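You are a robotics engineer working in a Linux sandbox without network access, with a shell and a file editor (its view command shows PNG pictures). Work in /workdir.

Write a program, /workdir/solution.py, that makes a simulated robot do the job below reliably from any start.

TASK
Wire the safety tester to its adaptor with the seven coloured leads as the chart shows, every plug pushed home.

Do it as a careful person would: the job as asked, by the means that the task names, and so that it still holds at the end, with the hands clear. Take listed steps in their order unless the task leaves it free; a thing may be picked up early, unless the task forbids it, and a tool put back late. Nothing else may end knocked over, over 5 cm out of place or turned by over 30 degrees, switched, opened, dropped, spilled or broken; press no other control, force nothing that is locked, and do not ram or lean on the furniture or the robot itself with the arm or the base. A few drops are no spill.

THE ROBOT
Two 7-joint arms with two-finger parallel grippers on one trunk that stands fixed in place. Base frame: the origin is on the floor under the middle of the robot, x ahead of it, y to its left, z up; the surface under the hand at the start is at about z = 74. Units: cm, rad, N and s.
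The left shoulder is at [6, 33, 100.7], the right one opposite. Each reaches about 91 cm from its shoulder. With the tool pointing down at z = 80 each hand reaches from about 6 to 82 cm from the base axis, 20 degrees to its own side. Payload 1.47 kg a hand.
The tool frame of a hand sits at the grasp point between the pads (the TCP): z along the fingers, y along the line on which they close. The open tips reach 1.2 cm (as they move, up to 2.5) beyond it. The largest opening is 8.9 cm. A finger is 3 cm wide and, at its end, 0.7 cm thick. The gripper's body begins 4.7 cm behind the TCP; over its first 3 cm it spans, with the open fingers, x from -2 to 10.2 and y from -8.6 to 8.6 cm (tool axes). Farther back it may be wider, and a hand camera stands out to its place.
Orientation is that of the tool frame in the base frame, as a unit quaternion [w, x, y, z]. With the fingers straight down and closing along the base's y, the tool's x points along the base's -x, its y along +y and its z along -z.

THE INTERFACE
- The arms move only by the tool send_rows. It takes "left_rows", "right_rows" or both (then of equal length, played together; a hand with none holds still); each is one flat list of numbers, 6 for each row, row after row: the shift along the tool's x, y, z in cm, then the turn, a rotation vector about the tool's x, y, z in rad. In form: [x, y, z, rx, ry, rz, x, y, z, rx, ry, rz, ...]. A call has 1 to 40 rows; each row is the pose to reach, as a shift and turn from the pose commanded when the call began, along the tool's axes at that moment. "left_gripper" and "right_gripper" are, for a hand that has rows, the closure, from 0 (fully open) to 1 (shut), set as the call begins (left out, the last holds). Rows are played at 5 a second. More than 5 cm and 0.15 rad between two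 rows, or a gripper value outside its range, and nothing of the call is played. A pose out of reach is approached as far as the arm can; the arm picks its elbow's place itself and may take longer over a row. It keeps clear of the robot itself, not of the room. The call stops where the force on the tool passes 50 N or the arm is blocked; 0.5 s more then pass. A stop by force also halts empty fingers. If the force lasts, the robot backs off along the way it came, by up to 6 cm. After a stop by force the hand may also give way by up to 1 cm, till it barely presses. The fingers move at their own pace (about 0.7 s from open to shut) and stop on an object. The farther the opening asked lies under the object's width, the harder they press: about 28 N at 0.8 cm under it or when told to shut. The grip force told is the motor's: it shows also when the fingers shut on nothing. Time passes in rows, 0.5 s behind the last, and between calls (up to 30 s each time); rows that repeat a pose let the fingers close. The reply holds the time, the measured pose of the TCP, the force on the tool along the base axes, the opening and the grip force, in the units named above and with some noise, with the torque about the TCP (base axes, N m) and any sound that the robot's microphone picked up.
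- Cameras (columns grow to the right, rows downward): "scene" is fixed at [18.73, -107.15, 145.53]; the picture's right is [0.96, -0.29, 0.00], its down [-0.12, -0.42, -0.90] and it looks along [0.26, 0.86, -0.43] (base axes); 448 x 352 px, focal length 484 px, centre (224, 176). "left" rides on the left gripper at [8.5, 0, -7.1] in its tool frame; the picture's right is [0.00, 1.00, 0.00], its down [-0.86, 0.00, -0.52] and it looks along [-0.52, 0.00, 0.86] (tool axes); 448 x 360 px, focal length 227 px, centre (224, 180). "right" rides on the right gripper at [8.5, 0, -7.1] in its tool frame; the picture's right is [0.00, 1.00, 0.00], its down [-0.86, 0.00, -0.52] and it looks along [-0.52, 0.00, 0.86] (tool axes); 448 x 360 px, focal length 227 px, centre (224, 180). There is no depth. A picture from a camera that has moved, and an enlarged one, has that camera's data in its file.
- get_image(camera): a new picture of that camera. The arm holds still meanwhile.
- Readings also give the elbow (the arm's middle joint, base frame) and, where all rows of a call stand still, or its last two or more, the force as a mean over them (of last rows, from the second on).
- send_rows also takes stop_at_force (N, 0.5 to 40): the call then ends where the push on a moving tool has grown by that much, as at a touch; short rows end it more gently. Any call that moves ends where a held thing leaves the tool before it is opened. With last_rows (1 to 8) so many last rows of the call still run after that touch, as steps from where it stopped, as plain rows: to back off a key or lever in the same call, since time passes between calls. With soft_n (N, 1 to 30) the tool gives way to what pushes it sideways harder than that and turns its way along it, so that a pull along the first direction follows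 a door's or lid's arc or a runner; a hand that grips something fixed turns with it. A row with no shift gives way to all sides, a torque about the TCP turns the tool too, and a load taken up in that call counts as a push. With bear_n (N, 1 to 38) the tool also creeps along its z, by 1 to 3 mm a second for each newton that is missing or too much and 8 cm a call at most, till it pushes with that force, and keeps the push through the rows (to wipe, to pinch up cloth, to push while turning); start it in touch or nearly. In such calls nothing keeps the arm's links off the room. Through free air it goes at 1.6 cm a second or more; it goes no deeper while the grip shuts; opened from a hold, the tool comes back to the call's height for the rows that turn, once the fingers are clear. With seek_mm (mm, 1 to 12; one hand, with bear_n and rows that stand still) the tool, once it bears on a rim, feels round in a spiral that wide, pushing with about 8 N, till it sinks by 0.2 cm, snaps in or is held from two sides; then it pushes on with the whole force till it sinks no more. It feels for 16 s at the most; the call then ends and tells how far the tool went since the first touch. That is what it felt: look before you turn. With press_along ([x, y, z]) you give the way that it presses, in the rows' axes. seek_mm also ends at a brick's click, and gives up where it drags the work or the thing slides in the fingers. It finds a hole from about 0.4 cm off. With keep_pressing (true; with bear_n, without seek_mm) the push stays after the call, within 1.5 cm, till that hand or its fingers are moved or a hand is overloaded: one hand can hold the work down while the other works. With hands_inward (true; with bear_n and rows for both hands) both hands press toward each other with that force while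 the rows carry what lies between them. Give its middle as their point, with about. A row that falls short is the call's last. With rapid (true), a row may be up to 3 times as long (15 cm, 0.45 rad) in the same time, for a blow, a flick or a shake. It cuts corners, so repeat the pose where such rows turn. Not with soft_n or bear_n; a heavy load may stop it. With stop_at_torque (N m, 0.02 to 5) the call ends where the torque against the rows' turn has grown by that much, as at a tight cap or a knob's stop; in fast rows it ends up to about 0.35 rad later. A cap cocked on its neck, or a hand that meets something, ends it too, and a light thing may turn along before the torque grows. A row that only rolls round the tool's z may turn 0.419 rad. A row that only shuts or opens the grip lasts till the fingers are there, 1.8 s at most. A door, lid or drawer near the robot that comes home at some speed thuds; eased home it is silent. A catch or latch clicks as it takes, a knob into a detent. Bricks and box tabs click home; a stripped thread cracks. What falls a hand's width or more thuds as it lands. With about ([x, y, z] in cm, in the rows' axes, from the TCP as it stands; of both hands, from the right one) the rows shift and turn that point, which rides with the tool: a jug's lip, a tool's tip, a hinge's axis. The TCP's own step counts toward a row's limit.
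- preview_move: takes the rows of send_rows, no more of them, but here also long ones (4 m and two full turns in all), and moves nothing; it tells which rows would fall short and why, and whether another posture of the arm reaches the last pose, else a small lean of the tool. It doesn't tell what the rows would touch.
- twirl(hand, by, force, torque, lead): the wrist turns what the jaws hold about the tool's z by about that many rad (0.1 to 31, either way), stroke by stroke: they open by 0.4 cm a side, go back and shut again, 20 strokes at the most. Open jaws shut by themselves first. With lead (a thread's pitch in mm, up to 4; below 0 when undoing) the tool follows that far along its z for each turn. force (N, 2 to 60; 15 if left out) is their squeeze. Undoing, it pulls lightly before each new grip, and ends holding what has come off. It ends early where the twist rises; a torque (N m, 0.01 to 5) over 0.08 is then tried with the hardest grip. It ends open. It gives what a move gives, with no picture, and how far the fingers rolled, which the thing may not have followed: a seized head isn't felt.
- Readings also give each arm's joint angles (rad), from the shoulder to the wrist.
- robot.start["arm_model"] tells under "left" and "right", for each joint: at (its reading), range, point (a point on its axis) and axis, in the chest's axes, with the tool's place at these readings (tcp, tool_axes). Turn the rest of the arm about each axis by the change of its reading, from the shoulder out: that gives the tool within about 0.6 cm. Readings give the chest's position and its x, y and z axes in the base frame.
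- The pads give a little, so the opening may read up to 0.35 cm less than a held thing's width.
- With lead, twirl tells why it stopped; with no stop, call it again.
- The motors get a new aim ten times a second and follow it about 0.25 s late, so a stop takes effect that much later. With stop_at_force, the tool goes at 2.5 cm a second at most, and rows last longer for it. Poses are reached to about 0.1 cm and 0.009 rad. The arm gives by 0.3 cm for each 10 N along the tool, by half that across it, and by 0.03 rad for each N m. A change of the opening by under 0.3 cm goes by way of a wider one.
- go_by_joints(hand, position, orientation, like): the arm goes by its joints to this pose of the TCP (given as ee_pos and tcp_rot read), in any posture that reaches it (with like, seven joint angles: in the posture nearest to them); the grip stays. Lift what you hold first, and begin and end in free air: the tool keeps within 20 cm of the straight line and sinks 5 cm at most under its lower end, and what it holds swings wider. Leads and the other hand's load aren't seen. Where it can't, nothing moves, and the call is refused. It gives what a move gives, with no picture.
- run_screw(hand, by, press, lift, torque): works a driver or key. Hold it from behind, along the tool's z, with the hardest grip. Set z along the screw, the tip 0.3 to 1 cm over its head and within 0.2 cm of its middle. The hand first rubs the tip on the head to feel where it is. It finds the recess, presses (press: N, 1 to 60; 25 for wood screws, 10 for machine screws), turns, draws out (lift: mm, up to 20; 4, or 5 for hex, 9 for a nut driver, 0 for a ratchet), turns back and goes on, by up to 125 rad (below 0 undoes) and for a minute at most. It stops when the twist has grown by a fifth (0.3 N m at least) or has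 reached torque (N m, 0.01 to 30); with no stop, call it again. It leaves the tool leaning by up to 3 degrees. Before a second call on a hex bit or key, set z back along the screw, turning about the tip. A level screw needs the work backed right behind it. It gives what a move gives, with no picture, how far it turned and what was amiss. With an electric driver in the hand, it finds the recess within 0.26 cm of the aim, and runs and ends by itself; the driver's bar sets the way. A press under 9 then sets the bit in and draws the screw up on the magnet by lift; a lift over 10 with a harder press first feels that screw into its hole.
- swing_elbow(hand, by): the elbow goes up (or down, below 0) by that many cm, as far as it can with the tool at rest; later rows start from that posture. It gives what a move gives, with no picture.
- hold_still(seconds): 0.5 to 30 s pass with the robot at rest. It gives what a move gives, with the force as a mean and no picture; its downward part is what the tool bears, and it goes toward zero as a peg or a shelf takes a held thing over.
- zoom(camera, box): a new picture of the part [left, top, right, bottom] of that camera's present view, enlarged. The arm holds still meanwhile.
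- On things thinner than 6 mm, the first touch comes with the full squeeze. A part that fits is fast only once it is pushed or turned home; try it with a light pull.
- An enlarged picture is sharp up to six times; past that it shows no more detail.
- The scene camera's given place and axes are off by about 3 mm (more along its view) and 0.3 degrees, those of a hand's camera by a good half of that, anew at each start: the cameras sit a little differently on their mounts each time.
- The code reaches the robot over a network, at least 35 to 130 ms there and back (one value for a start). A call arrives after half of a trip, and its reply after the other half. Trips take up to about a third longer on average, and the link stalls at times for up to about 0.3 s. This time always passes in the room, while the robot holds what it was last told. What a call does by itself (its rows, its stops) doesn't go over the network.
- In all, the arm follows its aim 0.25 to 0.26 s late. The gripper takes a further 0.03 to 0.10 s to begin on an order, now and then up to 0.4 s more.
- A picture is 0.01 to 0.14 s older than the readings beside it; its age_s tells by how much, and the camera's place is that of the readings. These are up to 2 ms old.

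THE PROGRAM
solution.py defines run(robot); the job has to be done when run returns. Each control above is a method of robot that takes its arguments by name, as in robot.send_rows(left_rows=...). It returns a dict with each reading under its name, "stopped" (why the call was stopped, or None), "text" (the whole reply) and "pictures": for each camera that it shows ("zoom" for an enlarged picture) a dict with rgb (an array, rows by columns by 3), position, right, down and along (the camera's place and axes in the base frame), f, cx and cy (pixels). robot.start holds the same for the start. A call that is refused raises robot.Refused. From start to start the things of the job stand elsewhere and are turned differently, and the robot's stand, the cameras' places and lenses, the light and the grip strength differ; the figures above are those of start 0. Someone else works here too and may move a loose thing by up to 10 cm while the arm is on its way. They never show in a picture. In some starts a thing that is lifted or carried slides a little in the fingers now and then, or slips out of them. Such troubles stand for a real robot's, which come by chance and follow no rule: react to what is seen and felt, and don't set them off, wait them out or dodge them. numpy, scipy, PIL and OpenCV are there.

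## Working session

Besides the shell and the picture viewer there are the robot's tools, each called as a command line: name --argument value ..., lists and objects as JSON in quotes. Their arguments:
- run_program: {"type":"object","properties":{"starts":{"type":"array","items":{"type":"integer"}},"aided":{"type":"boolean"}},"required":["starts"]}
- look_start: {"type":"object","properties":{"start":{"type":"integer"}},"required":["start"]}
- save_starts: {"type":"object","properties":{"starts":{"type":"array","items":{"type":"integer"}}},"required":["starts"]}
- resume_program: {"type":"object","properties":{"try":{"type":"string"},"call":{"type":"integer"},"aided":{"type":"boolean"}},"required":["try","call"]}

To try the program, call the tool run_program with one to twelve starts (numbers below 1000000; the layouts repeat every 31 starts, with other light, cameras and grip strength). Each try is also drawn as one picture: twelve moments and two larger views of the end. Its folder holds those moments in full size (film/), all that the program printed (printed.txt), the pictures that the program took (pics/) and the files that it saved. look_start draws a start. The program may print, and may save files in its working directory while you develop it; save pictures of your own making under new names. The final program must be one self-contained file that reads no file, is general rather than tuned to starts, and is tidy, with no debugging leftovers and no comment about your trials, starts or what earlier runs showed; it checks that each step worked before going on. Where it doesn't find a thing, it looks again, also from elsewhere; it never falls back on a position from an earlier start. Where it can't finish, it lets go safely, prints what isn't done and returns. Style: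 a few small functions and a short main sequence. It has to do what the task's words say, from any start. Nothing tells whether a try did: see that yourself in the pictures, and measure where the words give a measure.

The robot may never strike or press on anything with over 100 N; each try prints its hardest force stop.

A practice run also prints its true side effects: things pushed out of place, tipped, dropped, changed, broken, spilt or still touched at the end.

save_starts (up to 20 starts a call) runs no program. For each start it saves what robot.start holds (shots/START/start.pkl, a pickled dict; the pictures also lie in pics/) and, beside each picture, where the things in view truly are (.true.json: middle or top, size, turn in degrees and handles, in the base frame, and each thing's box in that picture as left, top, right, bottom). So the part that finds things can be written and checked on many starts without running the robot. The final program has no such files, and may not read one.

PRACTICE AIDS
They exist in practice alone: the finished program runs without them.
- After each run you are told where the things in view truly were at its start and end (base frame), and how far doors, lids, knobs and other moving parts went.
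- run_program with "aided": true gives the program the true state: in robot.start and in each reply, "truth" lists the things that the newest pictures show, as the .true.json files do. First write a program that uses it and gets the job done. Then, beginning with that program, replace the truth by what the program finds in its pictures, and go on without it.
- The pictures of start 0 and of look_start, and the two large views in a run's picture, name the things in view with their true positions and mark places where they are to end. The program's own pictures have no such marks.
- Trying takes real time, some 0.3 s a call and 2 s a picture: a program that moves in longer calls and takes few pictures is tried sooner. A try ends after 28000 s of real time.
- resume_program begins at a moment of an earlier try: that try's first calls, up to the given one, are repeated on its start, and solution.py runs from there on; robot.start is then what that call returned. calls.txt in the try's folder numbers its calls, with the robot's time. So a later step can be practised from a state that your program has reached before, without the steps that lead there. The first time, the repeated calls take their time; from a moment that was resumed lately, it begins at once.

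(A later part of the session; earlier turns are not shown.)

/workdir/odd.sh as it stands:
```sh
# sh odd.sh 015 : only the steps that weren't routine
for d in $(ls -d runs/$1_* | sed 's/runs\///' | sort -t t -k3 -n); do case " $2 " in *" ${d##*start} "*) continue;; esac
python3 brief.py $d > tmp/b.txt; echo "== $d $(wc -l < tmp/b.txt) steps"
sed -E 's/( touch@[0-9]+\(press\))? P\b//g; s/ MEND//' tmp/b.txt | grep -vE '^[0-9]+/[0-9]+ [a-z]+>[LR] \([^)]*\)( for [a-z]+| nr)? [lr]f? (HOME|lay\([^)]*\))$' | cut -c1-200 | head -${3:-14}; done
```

View /workdir/tmp/a.png

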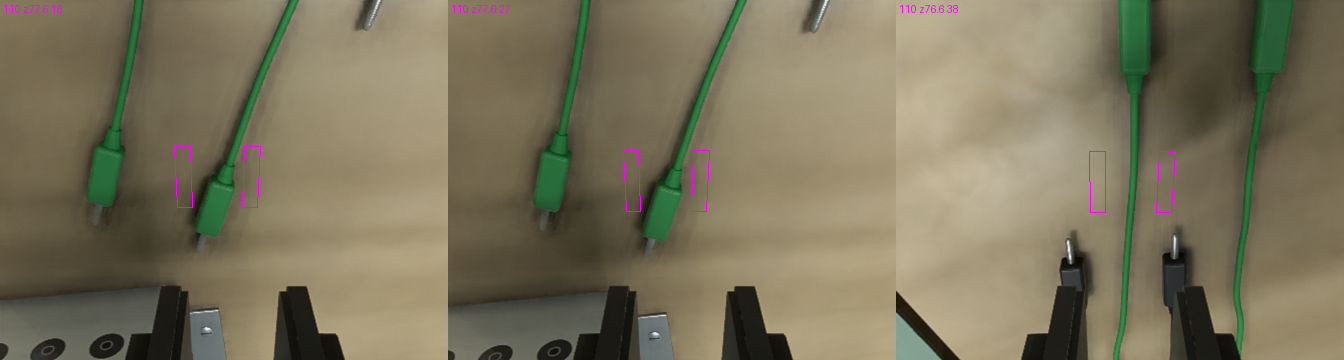

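View /workdir/tmp/b.png

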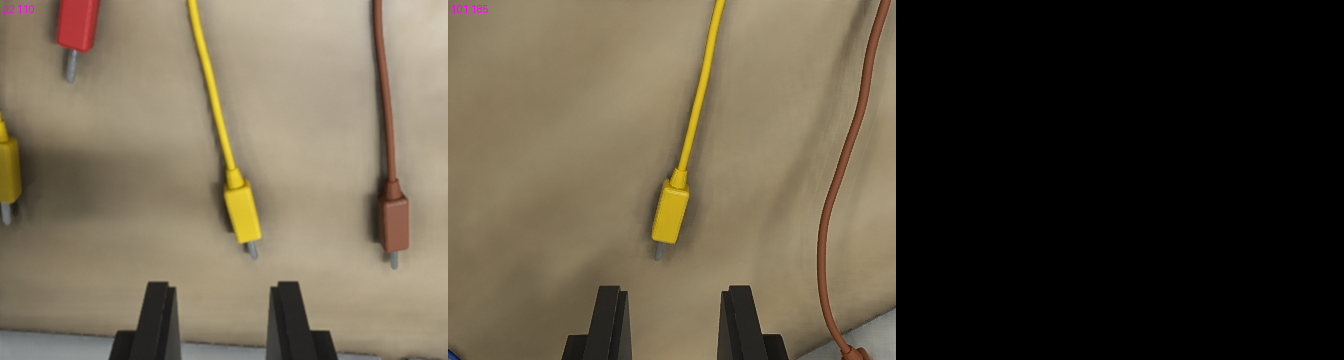

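run_program --starts '[107,3,115,114,108,116,117,118,119,120,121,122]'

```text
start 107: the program ran to its end; ended at 1099 s after 658 calls; force stops 0; side effects: none; picture: runs/032_start107/film.png
truly, at the start (base frame, cm): brown test lead middle [40.6, 3.6, 74.2]; brown test plug middle [54.2, 3.2, 74.6], turned -103.0 degrees; brown test plug middle [53.0, -1.9, 74.6], turned -103.0 degrees; blue test lead middle [43.9, -32.9, 74.2]; blue test plug middle [57.4, -34.3, 74.6], turned -107.0 degrees; blue test plug middle [55.9, -39.3, 74.6], turned -107.0 degrees; green test lead middle [39.3, 14.6, 74.3]; green test plug middle [51.0, 21.8, 74.6], turned -69.0 degrees; green test plug middle [52.6, 16.9, 74.6], turned -75.0 degrees; red test lead middle [40.9, -16.5, 74.4]; red test plug middle [53.4, -22.0, 74.6], turned -126.0 degrees; red test plug middle [50.4, -26.2, 74.6], turned -126.0 degrees; black test lead middle [48.1, 35.5, 74.2]; black test plug middle [61.0, 31.0, 74.6], turned -120.0 degrees; black test plug middle [58.4, 26.5, 74.6], turned -120.0 degrees; yellow test lead middle [46.0, -11.9, 74.2]
truly, at the end (base frame, cm): brown test lead middle [52.9, 5.9, 75.9]; brown test plug middle [63.6, 20.4, 78.5], turned -90.0 degrees; brown test plug middle [63.6, -9.2, 78.5], turned -89.0 degrees; blue test lead middle [51.3, 6.7, 76.1]; blue test plug middle [63.6, 17.6, 78.5], turned -90.0 degrees; blue test plug middle [63.6, -3.6, 78.5], turned -90.0 degrees; green test lead middle [54.6, -0.6, 77.0]; green test plug middle [63.6, 14.8, 78.5], turned -90.0 degrees; green test plug middle [63.6, -14.8, 78.5], turned -59.0 degrees; red test lead middle [51.0, 2.7, 76.0]; red test plug middle [63.6, 12.0, 78.5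], turned -90.0 degrees; red test plug middle [63.6, -6.4, 78.5], turned -90.0 degrees; black test lead middle [52.6, -5.6, 76.5]; black test plug middle [63.6, 9.2, 78.5], turned -90.0 degrees; black test plug middle [63.6, -20.4, 78.5], turned -90.0 degrees; yellow test lead middle [51.1, -2.6, 75.9]
All fourteen plugs are home.

start 3: the program ran to its end; ended at 1048 s after 637 calls; force stops 0; side effects: none; picture: runs/032_start3/film.png
truly, at the start (base frame, cm): brown test lead middle [44.0, 4.6, 74.3]; brown test plug middle [57.1, 8.5, 74.6], turned -86.0 degrees; brown test plug middle [57.5, 3.3, 74.6], turned -86.0 degrees; blue test lead middle [54.8, -34.9, 74.2]; blue test plug middle [67.7, -30.6, 74.6], turned -83.0 degrees; blue test plug middle [68.3, -35.7, 74.6], turned -83.0 degrees; green test lead middle [49.1, 30.0, 74.2]; green test plug middle [62.4, 31.6, 74.6], turned -95.0 degrees; green test plug middle [62.4, 26.4, 74.6], turned -94.0 degrees; red test lead middle [39.1, -16.9, 74.2]; red test plug middle [51.7, -11.9, 74.6], turned -79.0 degrees; red test plug middle [52.7, -17.0, 74.6], turned -79.0 degrees; black test lead middle [49.4, 40.9, 74.2]; black test plug middle [62.7, 43.8, 74.6], turned -89.0 degrees; black test plug middle [62.8, 38.6, 74.6], turned -89.0 degrees; yellow test lead middle [47.9, 2.7, 74.4]
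truly, at the end (base frame, cm): brown test lead middle [59.9, 8.9, 76.7]; brown test plug middle [68.6, 25.4, 78.5], turned -89.0 degrees; brown test plug middle [68.6, -4.2, 78.5], turned -90.0 degrees; blue test lead middle [56.3, 11.6, 76.3]; blue test plug middle [68.6, 22.6, 78.5], turned -90.0 degrees; blue test plug middle [68.6, 1.4, 78.5], turned -90.0 degrees; green test lead middle [57.7, 5.0, 76.2]; green test plug middle [68.6, 19.8, 78.5], turned -90.0 degrees; green test plug middle [68.6, -9.8, 78.5], turned -89.0 degrees; red test lead middle [55.9, 7.8, 76.3]; red test plug middle [68.6, 17.0, 78.5], turned -90.0 degrees; red test plug middle [68.6, -1.4, 78.5], turned -90.0 degrees; black test lead middle [57.7, 0.4, 76.6]; black test plug middle [68.6, 14.2, 78.5], turned -90.0 degrees; black test plug middle [68.6, -15.4, 78.5], turned -90.0 degrees; yellow test lead middle [60.5, 5.2, 77.4]
All fourteen plugs are home.

start 115: the program ran to its end; ended at 1087 s after 635 calls; force stops 0; side effects: none; picture: runs/032_start115/film.png
truly, at the start (base frame, cm): brown test lead middle [41.4, -6.4, 74.4]; brown test plug middle [55.5, -5.4, 74.6], turned -98.0 degrees; brown test plug middle [54.0, -9.8, 74.6], turned -92.0 degrees; blue test lead middle [54.3, -52.0, 74.2]; blue test plug middle [66.5, -45.8, 74.6], turned -74.0 degrees; blue test plug middle [67.9, -50.8, 74.6], turned -74.0 degrees; green test lead middle [45.2, 11.1, 74.2]; green test plug middle [58.7, 12.5, 74.6], turned -95.0 degrees; green test plug middle [58.3, 7.3, 74.6], turned -95.0 degrees; red test lead middle [45.4, -38.5, 74.2]; red test plug middle [56.2, -30.2, 74.6], turned -63.0 degrees; red test plug middle [58.5, -34.8, 74.6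], turned -63.0 degrees; black test lead middle [51.6, 22.6, 74.2]; black test plug middle [64.7, 26.3, 74.6], turned -85.0 degrees; black test plug middle [65.1, 21.1, 74.6], turned -85.0 degrees; yellow test lead middle [50.9, -14.3, 74.2]
truly, at the end (base frame, cm): brown test lead middle [59.8, -6.2, 76.4]; brown test plug middle [68.6, 10.4, 78.5], turned -90.0 degrees; brown test plug middle [68.6, -19.2, 78.5], turned -89.0 degrees; blue test lead middle [56.2, -3.2, 76.4]; blue test plug middle [68.6, 7.5, 78.5], turned -89.0 degrees; blue test plug middle [68.6, -13.6, 78.5], turned -90.0 degrees; green test lead middle [57.6, -10.0, 76.5]; green test plug middle [68.6, 4.7, 78.5], turned -89.0 degrees; green test plug middle [68.6, -24.8, 78.5], turned -89.0 degrees; red test lead middle [56.0, -7.1, 76.1]; red test plug middle [68.6, 2.0, 78.5], turned -89.0 degrees; red test plug middle [68.6, -16.4, 78.5], turned -91.0 degrees; black test lead middle [57.6, -15.5, 76.5]; black test plug middle [68.6, -0.9, 78.5], turned -89.0 degrees; black test plug middle [68.6, -30.4, 78.5], turned -90.0 degrees; yellow test lead middle [56.2, -13.5, 75.7]
All fourteen plugs are home.

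start 114: the program ran to its end; ended at 942 s after 565 calls; force stops 0; side effects: none; picture: runs/032_start114/film.png
truly, at the start (base frame, cm): brown test lead middle [42.1, -12.5, 74.3]; brown test plug middle [51.6, -2.8, 74.6], turned -57.0 degrees; brown test plug middle [54.6, -7.0, 74.6], turned -55.0 degrees; blue test lead middle [38.9, -38.1, 74.4]; blue test plug middle [52.3, -37.3, 74.6], turned -95.0 degrees; blue test plug middle [52.0, -42.6, 74.6], turned -95.0 degrees; green test lead middle [39.2, 14.8, 74.3]; green test plug middle [52.2, 19.3, 74.6], turned -82.0 degrees; green test plug middle [52.7, 14.0, 74.6], turned -81.0 degrees; red test lead middle [38.3, -30.3, 74.2]; red test plug middle [50.0, -23.7, 74.6], turned -70.0 degrees; red test plug middle [51.9, -28.4, 74.6], turned -80.0 degrees; black test lead middle [29.8, 23.1, 74.2]; black test plug middle [42.9, 27.0, 74.6], turned -85.0 degrees; black test plug middle [43.4, 21.8, 74.6], turned -85.0 degrees; yellow test lead middle [37.8, -8.9, 74.3]
truly, at the end (base frame, cm): brown test lead middle [48.1, 0.0, 75.7]; brown test plug middle [58.6, 15.4, 78.5], turned -90.0 degrees; brown test plug middle [58.6, -14.2, 78.5], turned -89.0 degrees; blue test lead middle [46.3, 1.7, 76.1]; blue test plug middle [58.6, 12.6, 78.5], turned -89.0 degrees; blue test plug middle [58.6, -8.6, 78.5], turned -91.0 degrees; green test lead middle [49.2, -4.7, 77.3]; green test plug middle [58.6, 9.8, 78.5], turned 90.0 degrees; green test plug middle [58.6, -19.9, 78.5], turned -91.0 degrees; red test lead middle [46.1, -2.2, 75.8]; red test plug middle [58.6, 7.0, 78.5], turned -90.0 degrees; red test plug middle [58.6, -11.4, 78.5], turned -89.0 degrees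; black test lead middle [47.6, -10.5, 76.3]; black test plug middle [58.6, 4.2, 78.5], turned -90.0 degrees; black test plug middle [58.6, -25.4, 78.5], turned -89.0 degrees; yellow test lead middle [48.4, -3.3, 75.9]
All fourteen plugs are home.

start 108: the program ran to its end; ended at 2737 s after 1864 calls; force stops 0; side effects: none; picture: runs/032_start108/film.png
truly, at the start (base frame, cm): brown test lead middle [48.5, -10.6, 74.3]; brown test plug middle [61.5, -14.7, 74.6], turned -119.0 degrees; brown test plug middle [59.1, -19.2, 74.6], turned -118.0 degrees; blue test lead middle [54.2, -45.8, 74.2]; blue test plug middle [67.6, -48.1, 74.6], turned -111.0 degrees; blue test plug middle [65.8, -53.0, 74.6], turned -111.0 degrees; green test lead middle [47.0, 8.0, 74.2]; green test plug middle [60.5, 7.3, 74.6], turned -104.0 degrees; green test plug middle [59.3, 2.2, 74.6], turned -104.0 degrees; red test lead middle [40.5, -35.9, 74.2]; red test plug middle [53.3, -31.4, 74.6], turned -81.0 degrees; red test plug middle [54.1, -36.5, 74.6], turned -81.0 degrees; black test lead middle [37.9, 6.7, 74.2]; black test plug middle [50.4, 12.1, 74.6], turned -76.0 degrees; black test plug middle [51.1, 8.5, 74.6], turned -75.0 degrees; yellow test lead middle [48.6, -26.5, 74.2]
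truly, at the end (base frame, cm): brown test lead middle [58.3, -10.4, 75.9]; brown test plug middle [68.6, 5.4, 78.5], turned -90.0 degrees; brown test plug middle [68.6, -24.2, 78.5], turned -90.0 degrees; blue test lead middle [56.6, -7.3, 77.1]; blue test plug middle [68.6, 2.5, 78.5], turned -89.0 degrees; blue test plug middle [68.6, -18.6, 78.5], turned -90.0 degrees; green test lead middle [57.7, -14.5, 76.9]; green test plug middle [68.6, -0.2, 78.5], turned -90.0 degrees; green test plug middle [68.6, -29.8, 78.5], turned -90.0 degrees; red test lead middle [56.5, -14.5, 75.8]; red test plug middle [68.6, -3.0, 78.5], turned -90.0 degrees; red test plug middle [68.6, -21.4, 78.5], turned -89.0 degrees; black test lead middle [52.5, -2.6, 76.1]; black test plug middle [68.6, -5.8, 78.5], turned -90.0 degrees; black test plug middle [52.2, -11.2, 75.8], turned -103.0 degrees; yellow test lead middle [56.1, -17.6, 75.9]
Not plugged in: black at the adaptor

start 116: the program ran to its end; ended at 1005 s after 612 calls; force stops 0; side effects: none; picture: runs/032_start116/film.png
truly, at the start (base frame, cm): brown test lead middle [33.1, 0.3, 74.3]; brown test plug middle [45.8, 7.4, 74.6], turned -69.0 degrees; brown test plug middle [45.6, 1.8, 74.6], turned -65.0 degrees; blue test lead middle [47.8, -26.1, 74.2]; blue test plug middle [61.3, -27.9, 74.6], turned -109.0 degrees; blue test plug middle [59.6, -32.8, 74.6], turned -109.0 degrees; green test lead middle [39.8, 18.3, 74.3]; green test plug middle [49.6, 27.6, 74.6], turned -62.0 degrees; green test plug middle [52.5, 23.3, 74.6], turned -58.0 degrees; red test lead middle [27.9, -16.3, 74.1]; red test plug middle [40.7, -11.8, 74.6], turned -82.0 degrees; red test plug middle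 [41.5, -16.9, 74.6], turned -82.0 degrees; black test lead middle [34.6, 43.5, 74.2]; black test plug middle [48.1, 41.5, 74.6], turned -109.0 degrees; black test plug middle [46.4, 36.6, 74.6], turned -109.0 degrees; yellow test lead middle [36.5, -7.2, 74.2]
truly, at the end (base frame, cm): brown test lead middle [47.9, 10.5, 75.7]; brown test plug middle [58.6, 25.4, 78.5], turned -89.0 degrees; brown test plug middle [58.6, -4.2, 78.5], turned -89.0 degrees; blue test lead middle [46.2, 11.7, 76.2]; blue test plug middle [58.6, 22.6, 78.5], turned -90.0 degrees; blue test plug middle [58.6, 1.4, 78.5], turned -90.0 degrees; green test lead middle [51.3, 3.9, 76.8]; green test plug middle [58.6, 19.8, 78.5], turned -90.0 degrees; green test plug middle [58.6, -9.8, 78.5], turned -90.0 degrees; red test lead middle [46.0, 8.2, 76.1]; red test plug middle [58.6, 17.0, 78.5], turned -90.0 degrees; red test plug middle [58.6, -1.4, 78.5], turned -90.0 degrees; black test lead middle [47.7, -0.5, 76.0]; black test plug middle [58.6, 14.2, 78.5], turned -89.0 degrees; black test plug middle [58.6, -15.4, 78.5], turned -90.0 degrees; yellow test lead middle [46.0, 1.7, 76.1]
All fourteen plugs are home.

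start 117: the program ran to its end; ended at 940 s after 546 calls; force stops 0; side effects: none; picture: runs/032_start117/film.png
truly, at the start (base frame, cm): brown test lead middle [35.4, 8.6, 74.3]; brown test plug middle [48.7, 10.7, 74.6], turned -100.0 degrees; brown test plug middle [48.7, 5.4, 74.6], turned -92.0 degrees; blue test lead middle [45.2, -30.0, 74.2]; blue test plug middle [58.7, -31.2, 74.6], turned -106.0 degrees; blue test plug middle [57.3, -36.2, 74.6], turned -106.0 degrees; green test lead middle [51.0, 29.9, 74.2]; green test plug middle [63.8, 34.8, 74.6], turned -80.0 degrees; green test plug middle [64.5, 29.6, 74.6], turned -82.0 degrees; red test lead middle [34.5, -26.1, 74.3]; red test plug middle [45.6, -18.2, 74.6], turned -66.0 degrees; red test plug middle [47.8, -23.0, 74.6], turned -66.0 degrees; black test lead middle [42.3, 23.4, 74.3]; black test plug middle [55.4, 25.5, 74.6], turned -91.0 degrees; black test plug middle [55.8, 20.6, 74.6], turned -92.0 degrees; yellow test lead middle [44.4, -6.8, 74.2]
truly, at the end (base frame, cm): brown test lead middle [55.0, 5.3, 77.1]; brown test plug middle [63.6, -9.2, 78.5], turned -90.0 degrees; brown test plug middle [63.6, 20.4, 78.5], turned -90.0 degrees; blue test lead middle [51.2, 6.4, 76.5]; blue test plug middle [63.6, 17.5, 78.5], turned -89.0 degrees; blue test plug middle [63.6, -3.6, 78.5], turned -90.0 degrees; green test lead middle [52.7, 0.0, 76.2]; green test plug middle [63.6, 14.7, 78.5], turned -89.0 degrees; green test plug middle [63.6, -14.8, 78.5], turned -89.0 degrees; red test lead middle [51.0, 2.2, 76.1]; red test plug middle [63.6, 11.9, 78.5], turned -89.0 degrees; red test plug middle [63.6, -6.4, 78.5], turned -91.0 degrees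; black test lead middle [52.8, -4.6, 76.3]; black test plug middle [63.6, 9.2, 78.5], turned -89.0 degrees; black test plug middle [63.6, -20.4, 78.5], turned -90.0 degrees; yellow test lead middle [51.2, -1.1, 76.9]
All fourteen plugs are home.

start 118: the program ran to its end; ended at 1109 s after 656 calls; force stops 0; side effects: none; picture: runs/032_start118/film.png
truly, at the start (base frame, cm): brown test lead middle [40.6, -1.0, 74.3]; brown test plug middle [52.6, 5.4, 74.6], turned -72.0 degrees; brown test plug middle [54.1, 0.5, 74.6], turned -72.0 degrees; blue test lead middle [48.1, -22.3, 74.2]; blue test plug middle [61.7, -22.4, 74.6], turned -102.0 degrees; blue test plug middle [60.7, -27.5, 74.6], turned -102.0 degrees; green test lead middle [55.1, 44.9, 74.2]; green test plug middle [67.7, 40.0, 74.6], turned -124.0 degrees; green test plug middle [64.8, 35.6, 74.6], turned -124.0 degrees; red test lead middle [36.4, -9.0, 74.3]; red test plug middle [49.3, -5.6, 74.6], turned -80.0 degrees; red test plug middle [50.1, -10.6, 74.6], turned -87.0 degrees; black test lead middle [43.5, 31.4, 74.2]; black test plug middle [55.0, 38.6, 74.6], turned -69.0 degrees; black test plug middle [56.9, 33.8, 74.6], turned -69.0 degrees; yellow test lead middle [44.7, -7.4, 74.5]
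truly, at the end (base frame, cm): brown test lead middle [52.7, 10.8, 76.0]; brown test plug middle [63.6, 25.4, 78.5], turned -90.0 degrees; brown test plug middle [63.6, -4.2, 78.5], turned -58.0 degrees; blue test lead middle [51.6, 10.1, 76.2]; blue test plug middle [63.6, 22.5, 78.5], turned -89.0 degrees; blue test plug middle [63.6, 1.4, 78.5], turned -90.0 degrees; green test lead middle [52.5, 5.0, 76.5]; green test plug middle [63.6, 19.8, 78.5], turned -90.0 degrees; green test plug middle [63.6, -9.8, 78.5], turned -90.0 degrees; red test lead middle [53.4, 6.6, 77.2]; red test plug middle [63.6, 17.0, 78.5], turned -90.0 degrees; red test plug middle [63.6, -1.4, 78.5], turned -90.0 degrees; black test lead middle [52.9, 1.1, 76.7]; black test plug middle [63.6, 14.2, 78.5], turned -90.0 degrees; black test plug middle [63.6, -15.4, 78.5], turned -90.0 degrees; yellow test lead middle [51.6, 2.7, 75.8]
All fourteen plugs are home.

start 119: the program ran to its end; ended at 985 s after 597 calls; force stops 0; side effects: none; picture: runs/032_start119/film.png
truly, at the start (base frame, cm): brown test lead middle [41.1, -17.4, 74.2]; brown test plug middle [51.4, -9.0, 74.6], turned -60.0 degrees; brown test plug middle [54.3, -13.3, 74.6], turned -70.0 degrees; blue test lead middle [52.4, -41.3, 74.4]; blue test plug middle [66.1, -44.2, 74.6], turned -128.0 degrees; blue test plug middle [62.9, -48.3, 74.6], turned -128.0 degrees; green test lead middle [40.6, 12.3, 74.2]; green test plug middle [54.2, 13.2, 74.6], turned -97.0 degrees; green test plug middle [53.5, 8.1, 74.6], turned -97.0 degrees; red test lead middle [41.9, -38.6, 74.2]; red test plug middle [52.3, -29.9, 74.6], turned -61.0 degrees; red test plug middle [54.9, -34.4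, 74.6], turned -61.0 degrees; black test lead middle [45.1, 26.5, 74.2]; black test plug middle [58.7, 27.1, 74.6], turned -98.0 degrees; black test plug middle [57.9, 22.0, 74.6], turned -98.0 degrees; yellow test lead middle [37.4, -20.9, 74.4]
truly, at the end (base frame, cm): brown test lead middle [47.8, -4.3, 76.0]; brown test plug middle [58.6, 10.4, 78.5], turned -90.0 degrees; brown test plug middle [58.6, -19.2, 78.5], turned -89.0 degrees; blue test lead middle [46.5, -4.7, 76.4]; blue test plug middle [58.6, 7.6, 78.5], turned -90.0 degrees; blue test plug middle [58.6, -13.6, 78.5], turned -90.0 degrees; green test lead middle [47.6, -9.9, 76.5]; green test plug middle [58.6, 4.8, 78.5], turned -89.0 degrees; green test plug middle [58.6, -24.8, 78.5], turned -91.0 degrees; red test lead middle [46.1, -7.1, 75.9]; red test plug middle [58.6, 2.0, 78.5], turned -89.0 degrees; red test plug middle [58.6, -16.4, 78.5], turned -89.0 degrees; black test lead middle [47.6, -15.6, 76.6]; black test plug middle [58.6, -0.8, 78.5], turned -89.0 degrees; black test plug middle [58.6, -30.4, 78.5], turned -89.0 degrees; yellow test lead middle [46.1, -12.4, 75.8]
All fourteen plugs are home.

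start 120: the program ran to its end; ended at 958 s after 577 calls; force stops 0; side effects: none; picture: runs/032_start120/film.png
truly, at the start (base frame, cm): brown test lead middle [48.6, 7.1, 74.2]; brown test plug middle [61.3, 2.2, 74.6], turned -122.0 degrees; brown test plug middle [58.5, -2.2, 74.6], turned -122.0 degrees; blue test lead middle [50.6, -28.9, 74.2]; blue test plug middle [64.2, -29.2, 74.6], turned -102.0 degrees; blue test plug middle [63.1, -34.3, 74.6], turned -102.0 degrees; green test lead middle [51.4, 24.7, 74.2]; green test plug middle [65.0, 24.8, 74.6], turned -101.0 degrees; green test plug middle [64.1, 19.7, 74.6], turned -101.0 degrees; red test lead middle [43.1, -15.1, 74.3]; red test plug middle [55.6, -20.0, 74.6], turned -117.0 degrees; red test plug middle [53.3, -24.4, 74.6], turned -124.0 degrees; black test lead middle [48.8, 35.4, 74.2]; black test plug middle [61.9, 39.0, 74.6], turned -86.0 degrees; black test plug middle [62.3, 33.8, 74.6], turned -86.0 degrees; yellow test lead middle [48.7, -9.8, 74.3]
truly, at the end (base frame, cm): brown test lead middle [57.7, 5.7, 75.9]; brown test plug middle [68.6, 20.4, 78.5], turned -90.0 degrees; brown test plug middle [68.6, -9.2, 78.5], turned -90.0 degrees; blue test lead middle [56.2, 6.3, 76.5]; blue test plug middle [68.6, 17.6, 78.5], turned -89.0 degrees; blue test plug middle [68.6, -3.6, 78.5], turned -90.0 degrees; green test lead middle [58.6, 0.6, 76.1]; green test plug middle [68.6, 14.8, 78.5], turned -89.0 degrees; green test plug middle [68.6, -14.8, 78.5], turned -90.0 degrees; red test lead middle [56.9, 0.7, 77.5]; red test plug middle [68.6, 12.0, 78.5], turned -124.0 degrees; red test plug middle [68.6, -6.4, 78.5], turned -90.0 degrees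; black test lead middle [57.7, -4.6, 76.7]; black test plug middle [68.6, 9.2, 78.5], turned -90.0 degrees; black test plug middle [68.6, -20.4, 78.5], turned -90.0 degrees; yellow test lead middle [58.4, -0.5, 76.8]
All fourteen plugs are home.

start 121: the program ran to its end; ended at 960 s after 568 calls; force stops 0; side effects: none; picture: runs/032_start121/film.png
truly, at the start (base frame, cm): brown test lead middle [50.2, -10.6, 74.2]; brown test plug middle [59.9, -1.1, 74.6], turned -56.0 degrees; brown test plug middle [62.7, -5.4, 74.6], turned -56.0 degrees; blue test lead middle [58.2, -44.0, 74.2]; blue test plug middle [71.3, -40.1, 74.6], turned -84.0 degrees; blue test plug middle [71.8, -45.3, 74.6], turned -84.0 degrees; green test lead middle [44.6, 19.6, 74.2]; green test plug middle [58.0, 17.1, 74.6], turned -112.0 degrees; green test plug middle [56.1, 12.2, 74.6], turned -112.0 degrees; red test lead middle [41.9, -30.7, 74.2]; red test plug middle [54.3, -26.0, 74.6], turned -80.0 degrees; red test plug middle [55.9, -31.0, 74.6], turned -89.0 degrees; black test lead middle [47.6, 29.8, 74.2]; black test plug middle [60.8, 26.6, 74.6], turned -114.0 degrees; black test plug middle [58.7, 21.9, 74.6], turned -114.0 degrees; yellow test lead middle [42.3, -19.8, 74.3]
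truly, at the end (base frame, cm): brown test lead middle [57.7, 0.7, 76.0]; brown test plug middle [68.6, 15.4, 78.5], turned -90.0 degrees; brown test plug middle [68.6, -14.2, 78.5], turned -90.0 degrees; blue test lead middle [56.2, 1.8, 76.2]; blue test plug middle [68.6, 12.5, 78.5], turned -89.0 degrees; blue test plug middle [68.6, -8.6, 78.5], turned -90.0 degrees; green test lead middle [57.6, -4.9, 76.3]; green test plug middle [68.6, 9.8, 78.5], turned -89.0 degrees; green test plug middle [68.6, -19.8, 78.5], turned -90.0 degrees; red test lead middle [55.9, -2.4, 76.2]; red test plug middle [68.6, 7.0, 78.5], turned -90.0 degrees; red test plug middle [68.6, -11.4, 78.5], turned -90.0 degrees; black test lead middle [57.6, -10.5, 76.5]; black test plug middle [68.6, 4.2, 78.5], turned -90.0 degrees; black test plug middle [68.6, -25.4, 78.5], turned -90.0 degrees; yellow test lead middle [56.1, -7.5, 75.8]
All fourteen plugs are home.

start 122: the program ran to its end; ended at 996 s after 627 calls; force stops 0; side effects: none; picture: runs/032_start122/film.png
truly, at the start (base frame, cm): brown test lead middle [39.4, 6.7, 74.2]; brown test plug middle [52.3, 2.5, 74.6], turned -119.0 degrees; brown test plug middle [49.8, -2.0, 74.6], turned -119.0 degrees; blue test lead middle [55.1, -31.1, 74.2]; blue test plug middle [68.7, -31.2, 74.6], turned -102.0 degrees; blue test plug middle [67.6, -36.3, 74.6], turned -102.0 degrees; green test lead middle [43.0, 25.0, 74.3]; green test plug middle [56.5, 26.4, 74.6], turned -95.0 degrees; green test plug middle [56.0, 21.3, 74.6], turned -95.0 degrees; red test lead middle [35.1, -15.6, 74.2]; red test plug middle [48.2, -11.8, 74.6], turned -85.0 degrees; red test plug middle [48.7, -17.0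, 74.6], turned -85.0 degrees; black test lead middle [51.2, 30.5, 74.2]; black test plug middle [63.0, 37.2, 74.6], turned -71.0 degrees; black test plug middle [64.7, 32.3, 74.6], turned -71.0 degrees; yellow test lead middle [46.8, -8.9, 74.3]
truly, at the end (base frame, cm): brown test lead middle [52.8, 5.7, 75.9]; brown test plug middle [63.6, 20.4, 78.5], turned -90.0 degrees; brown test plug middle [63.6, -9.2, 78.5], turned -89.0 degrees; blue test lead middle [51.3, 6.6, 76.1]; blue test plug middle [63.6, 17.6, 78.5], turned -90.0 degrees; blue test plug middle [63.6, -3.6, 78.5], turned -91.0 degrees; green test lead middle [52.7, 0.0, 76.2]; green test plug middle [63.6, 14.8, 78.5], turned -90.0 degrees; green test plug middle [63.6, -14.8, 78.5], turned -90.0 degrees; red test lead middle [51.9, -0.2, 76.6]; red test plug middle [63.6, 12.0, 78.5], turned 105.0 degrees; red test plug middle [63.6, -6.4, 78.5], turned -90.0 degrees; black test lead middle [52.6, -5.5, 76.3]; black test plug middle [63.6, 9.2, 78.5], turned -89.0 degrees; black test plug middle [63.6, -20.4, 78.5], turned -90.0 degrees; yellow test lead middle [51.2, -2.2, 75.7]
All fourteen plugs are home.
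```

```bash
cd /workdir; cp -r src src_v9; sh odd.sh 032 "108" 12 | cut -c1-170; python3 brief.py 032_start108 | cut -c1-150 | sed 's/ touch@[0-9]*(press) P//g' | head -75
```

```text
== 032_start3 29 steps
7/134 yel>R (53,-4 -1.4) for bro r HIND5630 hold1.9 lay(48,-6 -1.3)
8/152 yel>L (54,-1 -1.6) for bro r lay(50,1 -1.3) touch@161(set_down)
11/204 yel>L (46,26 0.9) l HOME touch@218(let_go) HOOK
28/514 blu>R (49,16 0.2) l HOME touch@588(close_on)
== 032_start107 30 steps
2/50 whi>L (60,19 -0.1) for bro nohand draw[8] g0.28 tow(51,20)
4/82 whi>R (60,14 0.0) for bro nohand draw[8] g0.26 tow(52,14)
11/204 yel>R (56,-28 -0.8) r HIND1200 hold0.0 lay(55,-30 -0.9)
14/258 whi>L (53,32 0.9) l noseek(-0.5,-0.2,0.2) SLIP@271 touch@273(press) HOME
17/316 gre>L (48,24 1.2) l noseek(-0.4,0.0,0.4) touch@332(press) HOME
22/412 bla>R (58,27 -0.5) nr nohand draw[8] g0.26 tow(48,32)
== 032_start114 25 steps
8/154 yel>L (48,-16 -1.7) r noseek(-0.2,0.0,0.6) touch@165(press) lay(35,-4 -1.3) touch@169(set_down)
== 032_start115 29 steps
12/222 whi>L (41,16 0.9) r noseek(-0.3,0.1,-0.6) touch@233(press) lay(44,12 0.7)
14/262 whi>R (47,-14 -2.8) r noseek(-0.7,-0.1,0.7) touch@273(press) lay(46,-18 -1.3)
== 032_start116 27 steps
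13/242 gre>R (36,0 -0.7) r noseek(-0.6,0.0,0.4) touch@257(press) lay(36,7 -0.2) touch@261(set_down)
14/268 gre>R (36,6 -0.4) r noseek(0.1,-0.1,0.0) HOME
== 032_start117 24 steps
6/122 bro>L (49,5 -0.0) l T HOME
7/139 bro>R (51,-0 -1.2) r T touch@144(close_on) HOME
11/209 gre>R (64,29 0.1) nr nohand draw[8] g0.31 tow(56,28)
== 032_start118 31 steps
5/96 whi>R (60,6 -0.3) for bro nohand draw[8] tow(53,9)
6/109 whi>R (56,8 -0.2) for bro l HIND3310 hold0.0 draw[8] g0.22 tow(48,11)
13/230 yel>L (52,-23 -1.0) nr r HIND1300 hold0.0 lay(42,7 0.4)
14/248 yel>R (49,-27 -1.8) r noseek(0.1,-0.0,0.2) HOME
18/326 red>L (42,14 0.5) l g1.65 noseek(-0.0,-0.1,-0.2) HOME
19/348 blu>L (62,-22 -0.2) nr nohand draw[8] g0.26 tow(53,-21)
== 032_start119 27 steps
10/189 red>L (52,-30 0.5) nohand draw[8] g0.28 tow(46,-34)
13/240 red>R (55,-33 -1.1) nohand draw[8] g0.27 tow(50,-25)
== 032_start120 27 steps
0/13 gre>L (65,25 -0.2) for bro nohand draw[8] g0.30 tow(56,25)
5/95 yel>R (60,-15 -0.1) for bro r lay(58,-23 -0.6) touch@104(set_down)
10/181 yel>R (58,-24 -0.6) r HIND2300 hold0.0 lay(60,-16 -0.1)
18/316 red>L (56,-20 -1.1) nr r lay(46,11 0.4) touch@327(set_down)
21/370 bla>R (62,34 0.1) nr l lay(43,8 -0.4) touch@379(set_down)
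== 032_start121 26 steps
3/63 whi>R (65,3 0.1) for bro nohand draw[8] g0.29 tow(57,3)
== 032_start122 28 steps
0/14 gre>L (60,7 -0.2) for bro l lay(57,17 0.4)
1/32 gre>R (59,2 -0.2) for bro l lay(56,12 0.4)
2/50 whi>L (60,-5 0.2) for bro r lay(44,14 0.7)
3/68 whi>R (60,-9 0.3) for bro r lay(49,1 0.4)
4/85 yel>R (62,-30 0.1) for bro r lay(57,-39 -0.6)
5/102 yel>L (61,-25 0.1) for bro r lay(57,-33 -0.5)
6/120 bro>L (61,-15 -0.5) r lay(56,4 0.4)
7/138 bro>R (59,-19 -0.5) r HOME
8/157 bro>L (58,4 0.5) l HOME
9/176 yel>L (58,-34 -0.6) r HOME
10/195 yel>R (58,-40 -1.1) r HOME
11/214 red>L (52,-31 0.2) rf lay(43,-19 3.1)
12/232 red>L (44,-19 0.2) r HOME
13/249 red>R (54,-36 -1.3) r HOME
14/266 whi>R (54,5 2.1) nr l lay(43,-13 -0.7) MEND
15/286 whi>L (46,15 1.3) l lay(52,16 0.7)
16/303 whi>L (53,17 1.2) l lay(59,8 0.5)
17/321 whi>L (61,9 0.5) r HOME
18/340 whi>R (43,-13 -0.7) r g1.59
19/354 whi>R (44,-13 -0.7) r g1.64 HOME
20/373 gre>R (58,12 0.4) nr l lay(43,-10 -0.7) touch@384(set_down)
21/391 gre>L (59,18 0.8) l lay(55,7 0.2)
22/409 gre>L (57,7 0.6) r noseek(-0.7,0.0,0.2) touch@425(press) HOME
23/432 gre>R (44,-12 -1.2) r HOME
24/451 MEND bla>L (50,12 0.7) r HOME
25/476 bla>R (75,10 -3.1) nohand draw[0] none
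26/486 bla>R (74,10 -3.1) nohand draw[0] none
27/496 bla>R (52,-14 1.8) l moved bla>R (51,-11 -0.4) r moved MEND
28/511 bla>R (52,-13 1.8) l moved bla>R (50,-10 -0.5) r moved MEND
29/526 bla>R (52,-13 1.8) l draw[8] notow e0.0
30/540 FAR bla>R (53,-13 -0.4) r draw[8] none
31/555 FAR bla>R (53,-13 -0.5) r draw[8] g0.02 notow e1.0
32/579 FAR bla>R (53,-13 -0.5) r draw[8] none
33/594 FAR bla>R (52,-11 1.0) l draw[8] notow e0.0
34/613 bla>R (52,-13 2.0) l moved bla>R (50,-11 -0.5) r moved
35/622 bla>R (52,-13 2.0) l T moved bla>R (51,-11 -0.5) r T moved MEND
36/632 bla>R (52,-13 2.0) l T draw[8] notow e0.0
37/643 FAR bla>R (52,-11 0.9) l T draw[8] notow e0.0
38/662 FAR bla>R (53,-14 -0.9) r T draw[8] notow e0.0
39/681 FAR bla>R (53,-14 -0.9) r T draw[8] notow e0.0
40/700 FAR bla>R (53,-13 -0.3) r T draw[8] g0.00 notow e1.0
41/724 FAR bla>R (52,-11 1.0) l T draw[8] notow e0.0
42/743 FAR bla>R (52,-11 1.0) l T draw[8] notow e0.0
43/762 blu>L (67,-48 -0.4) nr r lay(43,-17 0.0)
44/779 blu>R (58,-45 -0.7) r HOME
45/798 blu>L (44,-16 0.6) l HOME
46/817 bla>R (52,-13 2.0) l T moved bla>R (50,-11 -0.4) r T moved MEND
47/827 bla>R (52,-13 2.0) l T moved bla>R (51,-11 -0.6) r T moved MEND
48/837 bla>R (52,-13 2.0) l T draw[8] notow e0.0
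49/848 FAR bla>R (53,-13 -0.5) r T draw[8] none
50/863 FAR bla>R (53,-13 -0.5) r T draw[8] none
51/878 FAR bla>R (53,-13 -0.5) r T draw[8] touch@892(close_on) g0.31 touch@895(draw_out) tow(47,-5)
52/902 FAR bla>R (55,-12 -0.6) r T draw[8] none
53/917 FAR bla>R (55,-12 -0.6) r T draw[8] touch@932(close_on) g0.32 touch@935(draw_out) tow(47,-4)
54/942 FAR bla>R (51,-11 -2.7) r T draw[8] notow e0.0
55/963 FAR bla>R (51,-11 -2.7) r T draw[8] notow e0.0
56/982 FAR bla>R (51,-11 -2.6) r T draw[8] notow e0.0
57/1003 FAR bla>R (51,-11 -2.7) r T draw[8] notow e0.0
58/1022 FAR bla>R (51,-11 -2.6) r T draw[8] notow e0.0
59/1041 FAR bla>R (51,-11 -2.7) r T draw[8] notow e0.0
60/1060 FAR bla>R (51,-11 -2.7) r T draw[8] notow e0.0
61/1079 MEND FAR bla>R (51,-11 -2.7) r T draw[8] notow e0.0
62/1101 FAR bla>R (51,-11 -2.6) r T draw[8] notow e0.0
63/1122 FAR bla>R (51,-11 -2.7) r T draw[8] notow e0.0
64/1141 FAR bla>R (51,-11 -2.7) r T draw[8] notow e0.0
65/1160 FAR bla>R (51,-11 -2.7) r T draw[8] notow e0.0
66/1179 MEND FAR bla>R (51,-11 -2.6) r T draw[8] notow e0.0 MEND
67/1200 FAR bla>R (51,-11 -2.7) r T draw[8] notow e0.0
68/1219 FAR bla>R (51,-11 -2.7) r T draw[8] notow e0.0
69/1238 FAR bla>R (51,-11 -2.7) r T draw[8] notow e0.0
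70/1257 FAR bla>R (51,-11 -2.7) r T draw[8] notow e0.0
71/1278 FAR bla>R (51,-11 -2.7) r T draw[8] notow e0.0
72/1297 FAR bla>R (51,-11 -2.7) r T draw[8] notow e0.0
73/1318 FAR bla>R (51,-11 -2.7) r T draw[8] notow e0.0
74/1339 MEND FAR bla>R (51,-11 -2.7) r T draw[8] notow e0.0
```

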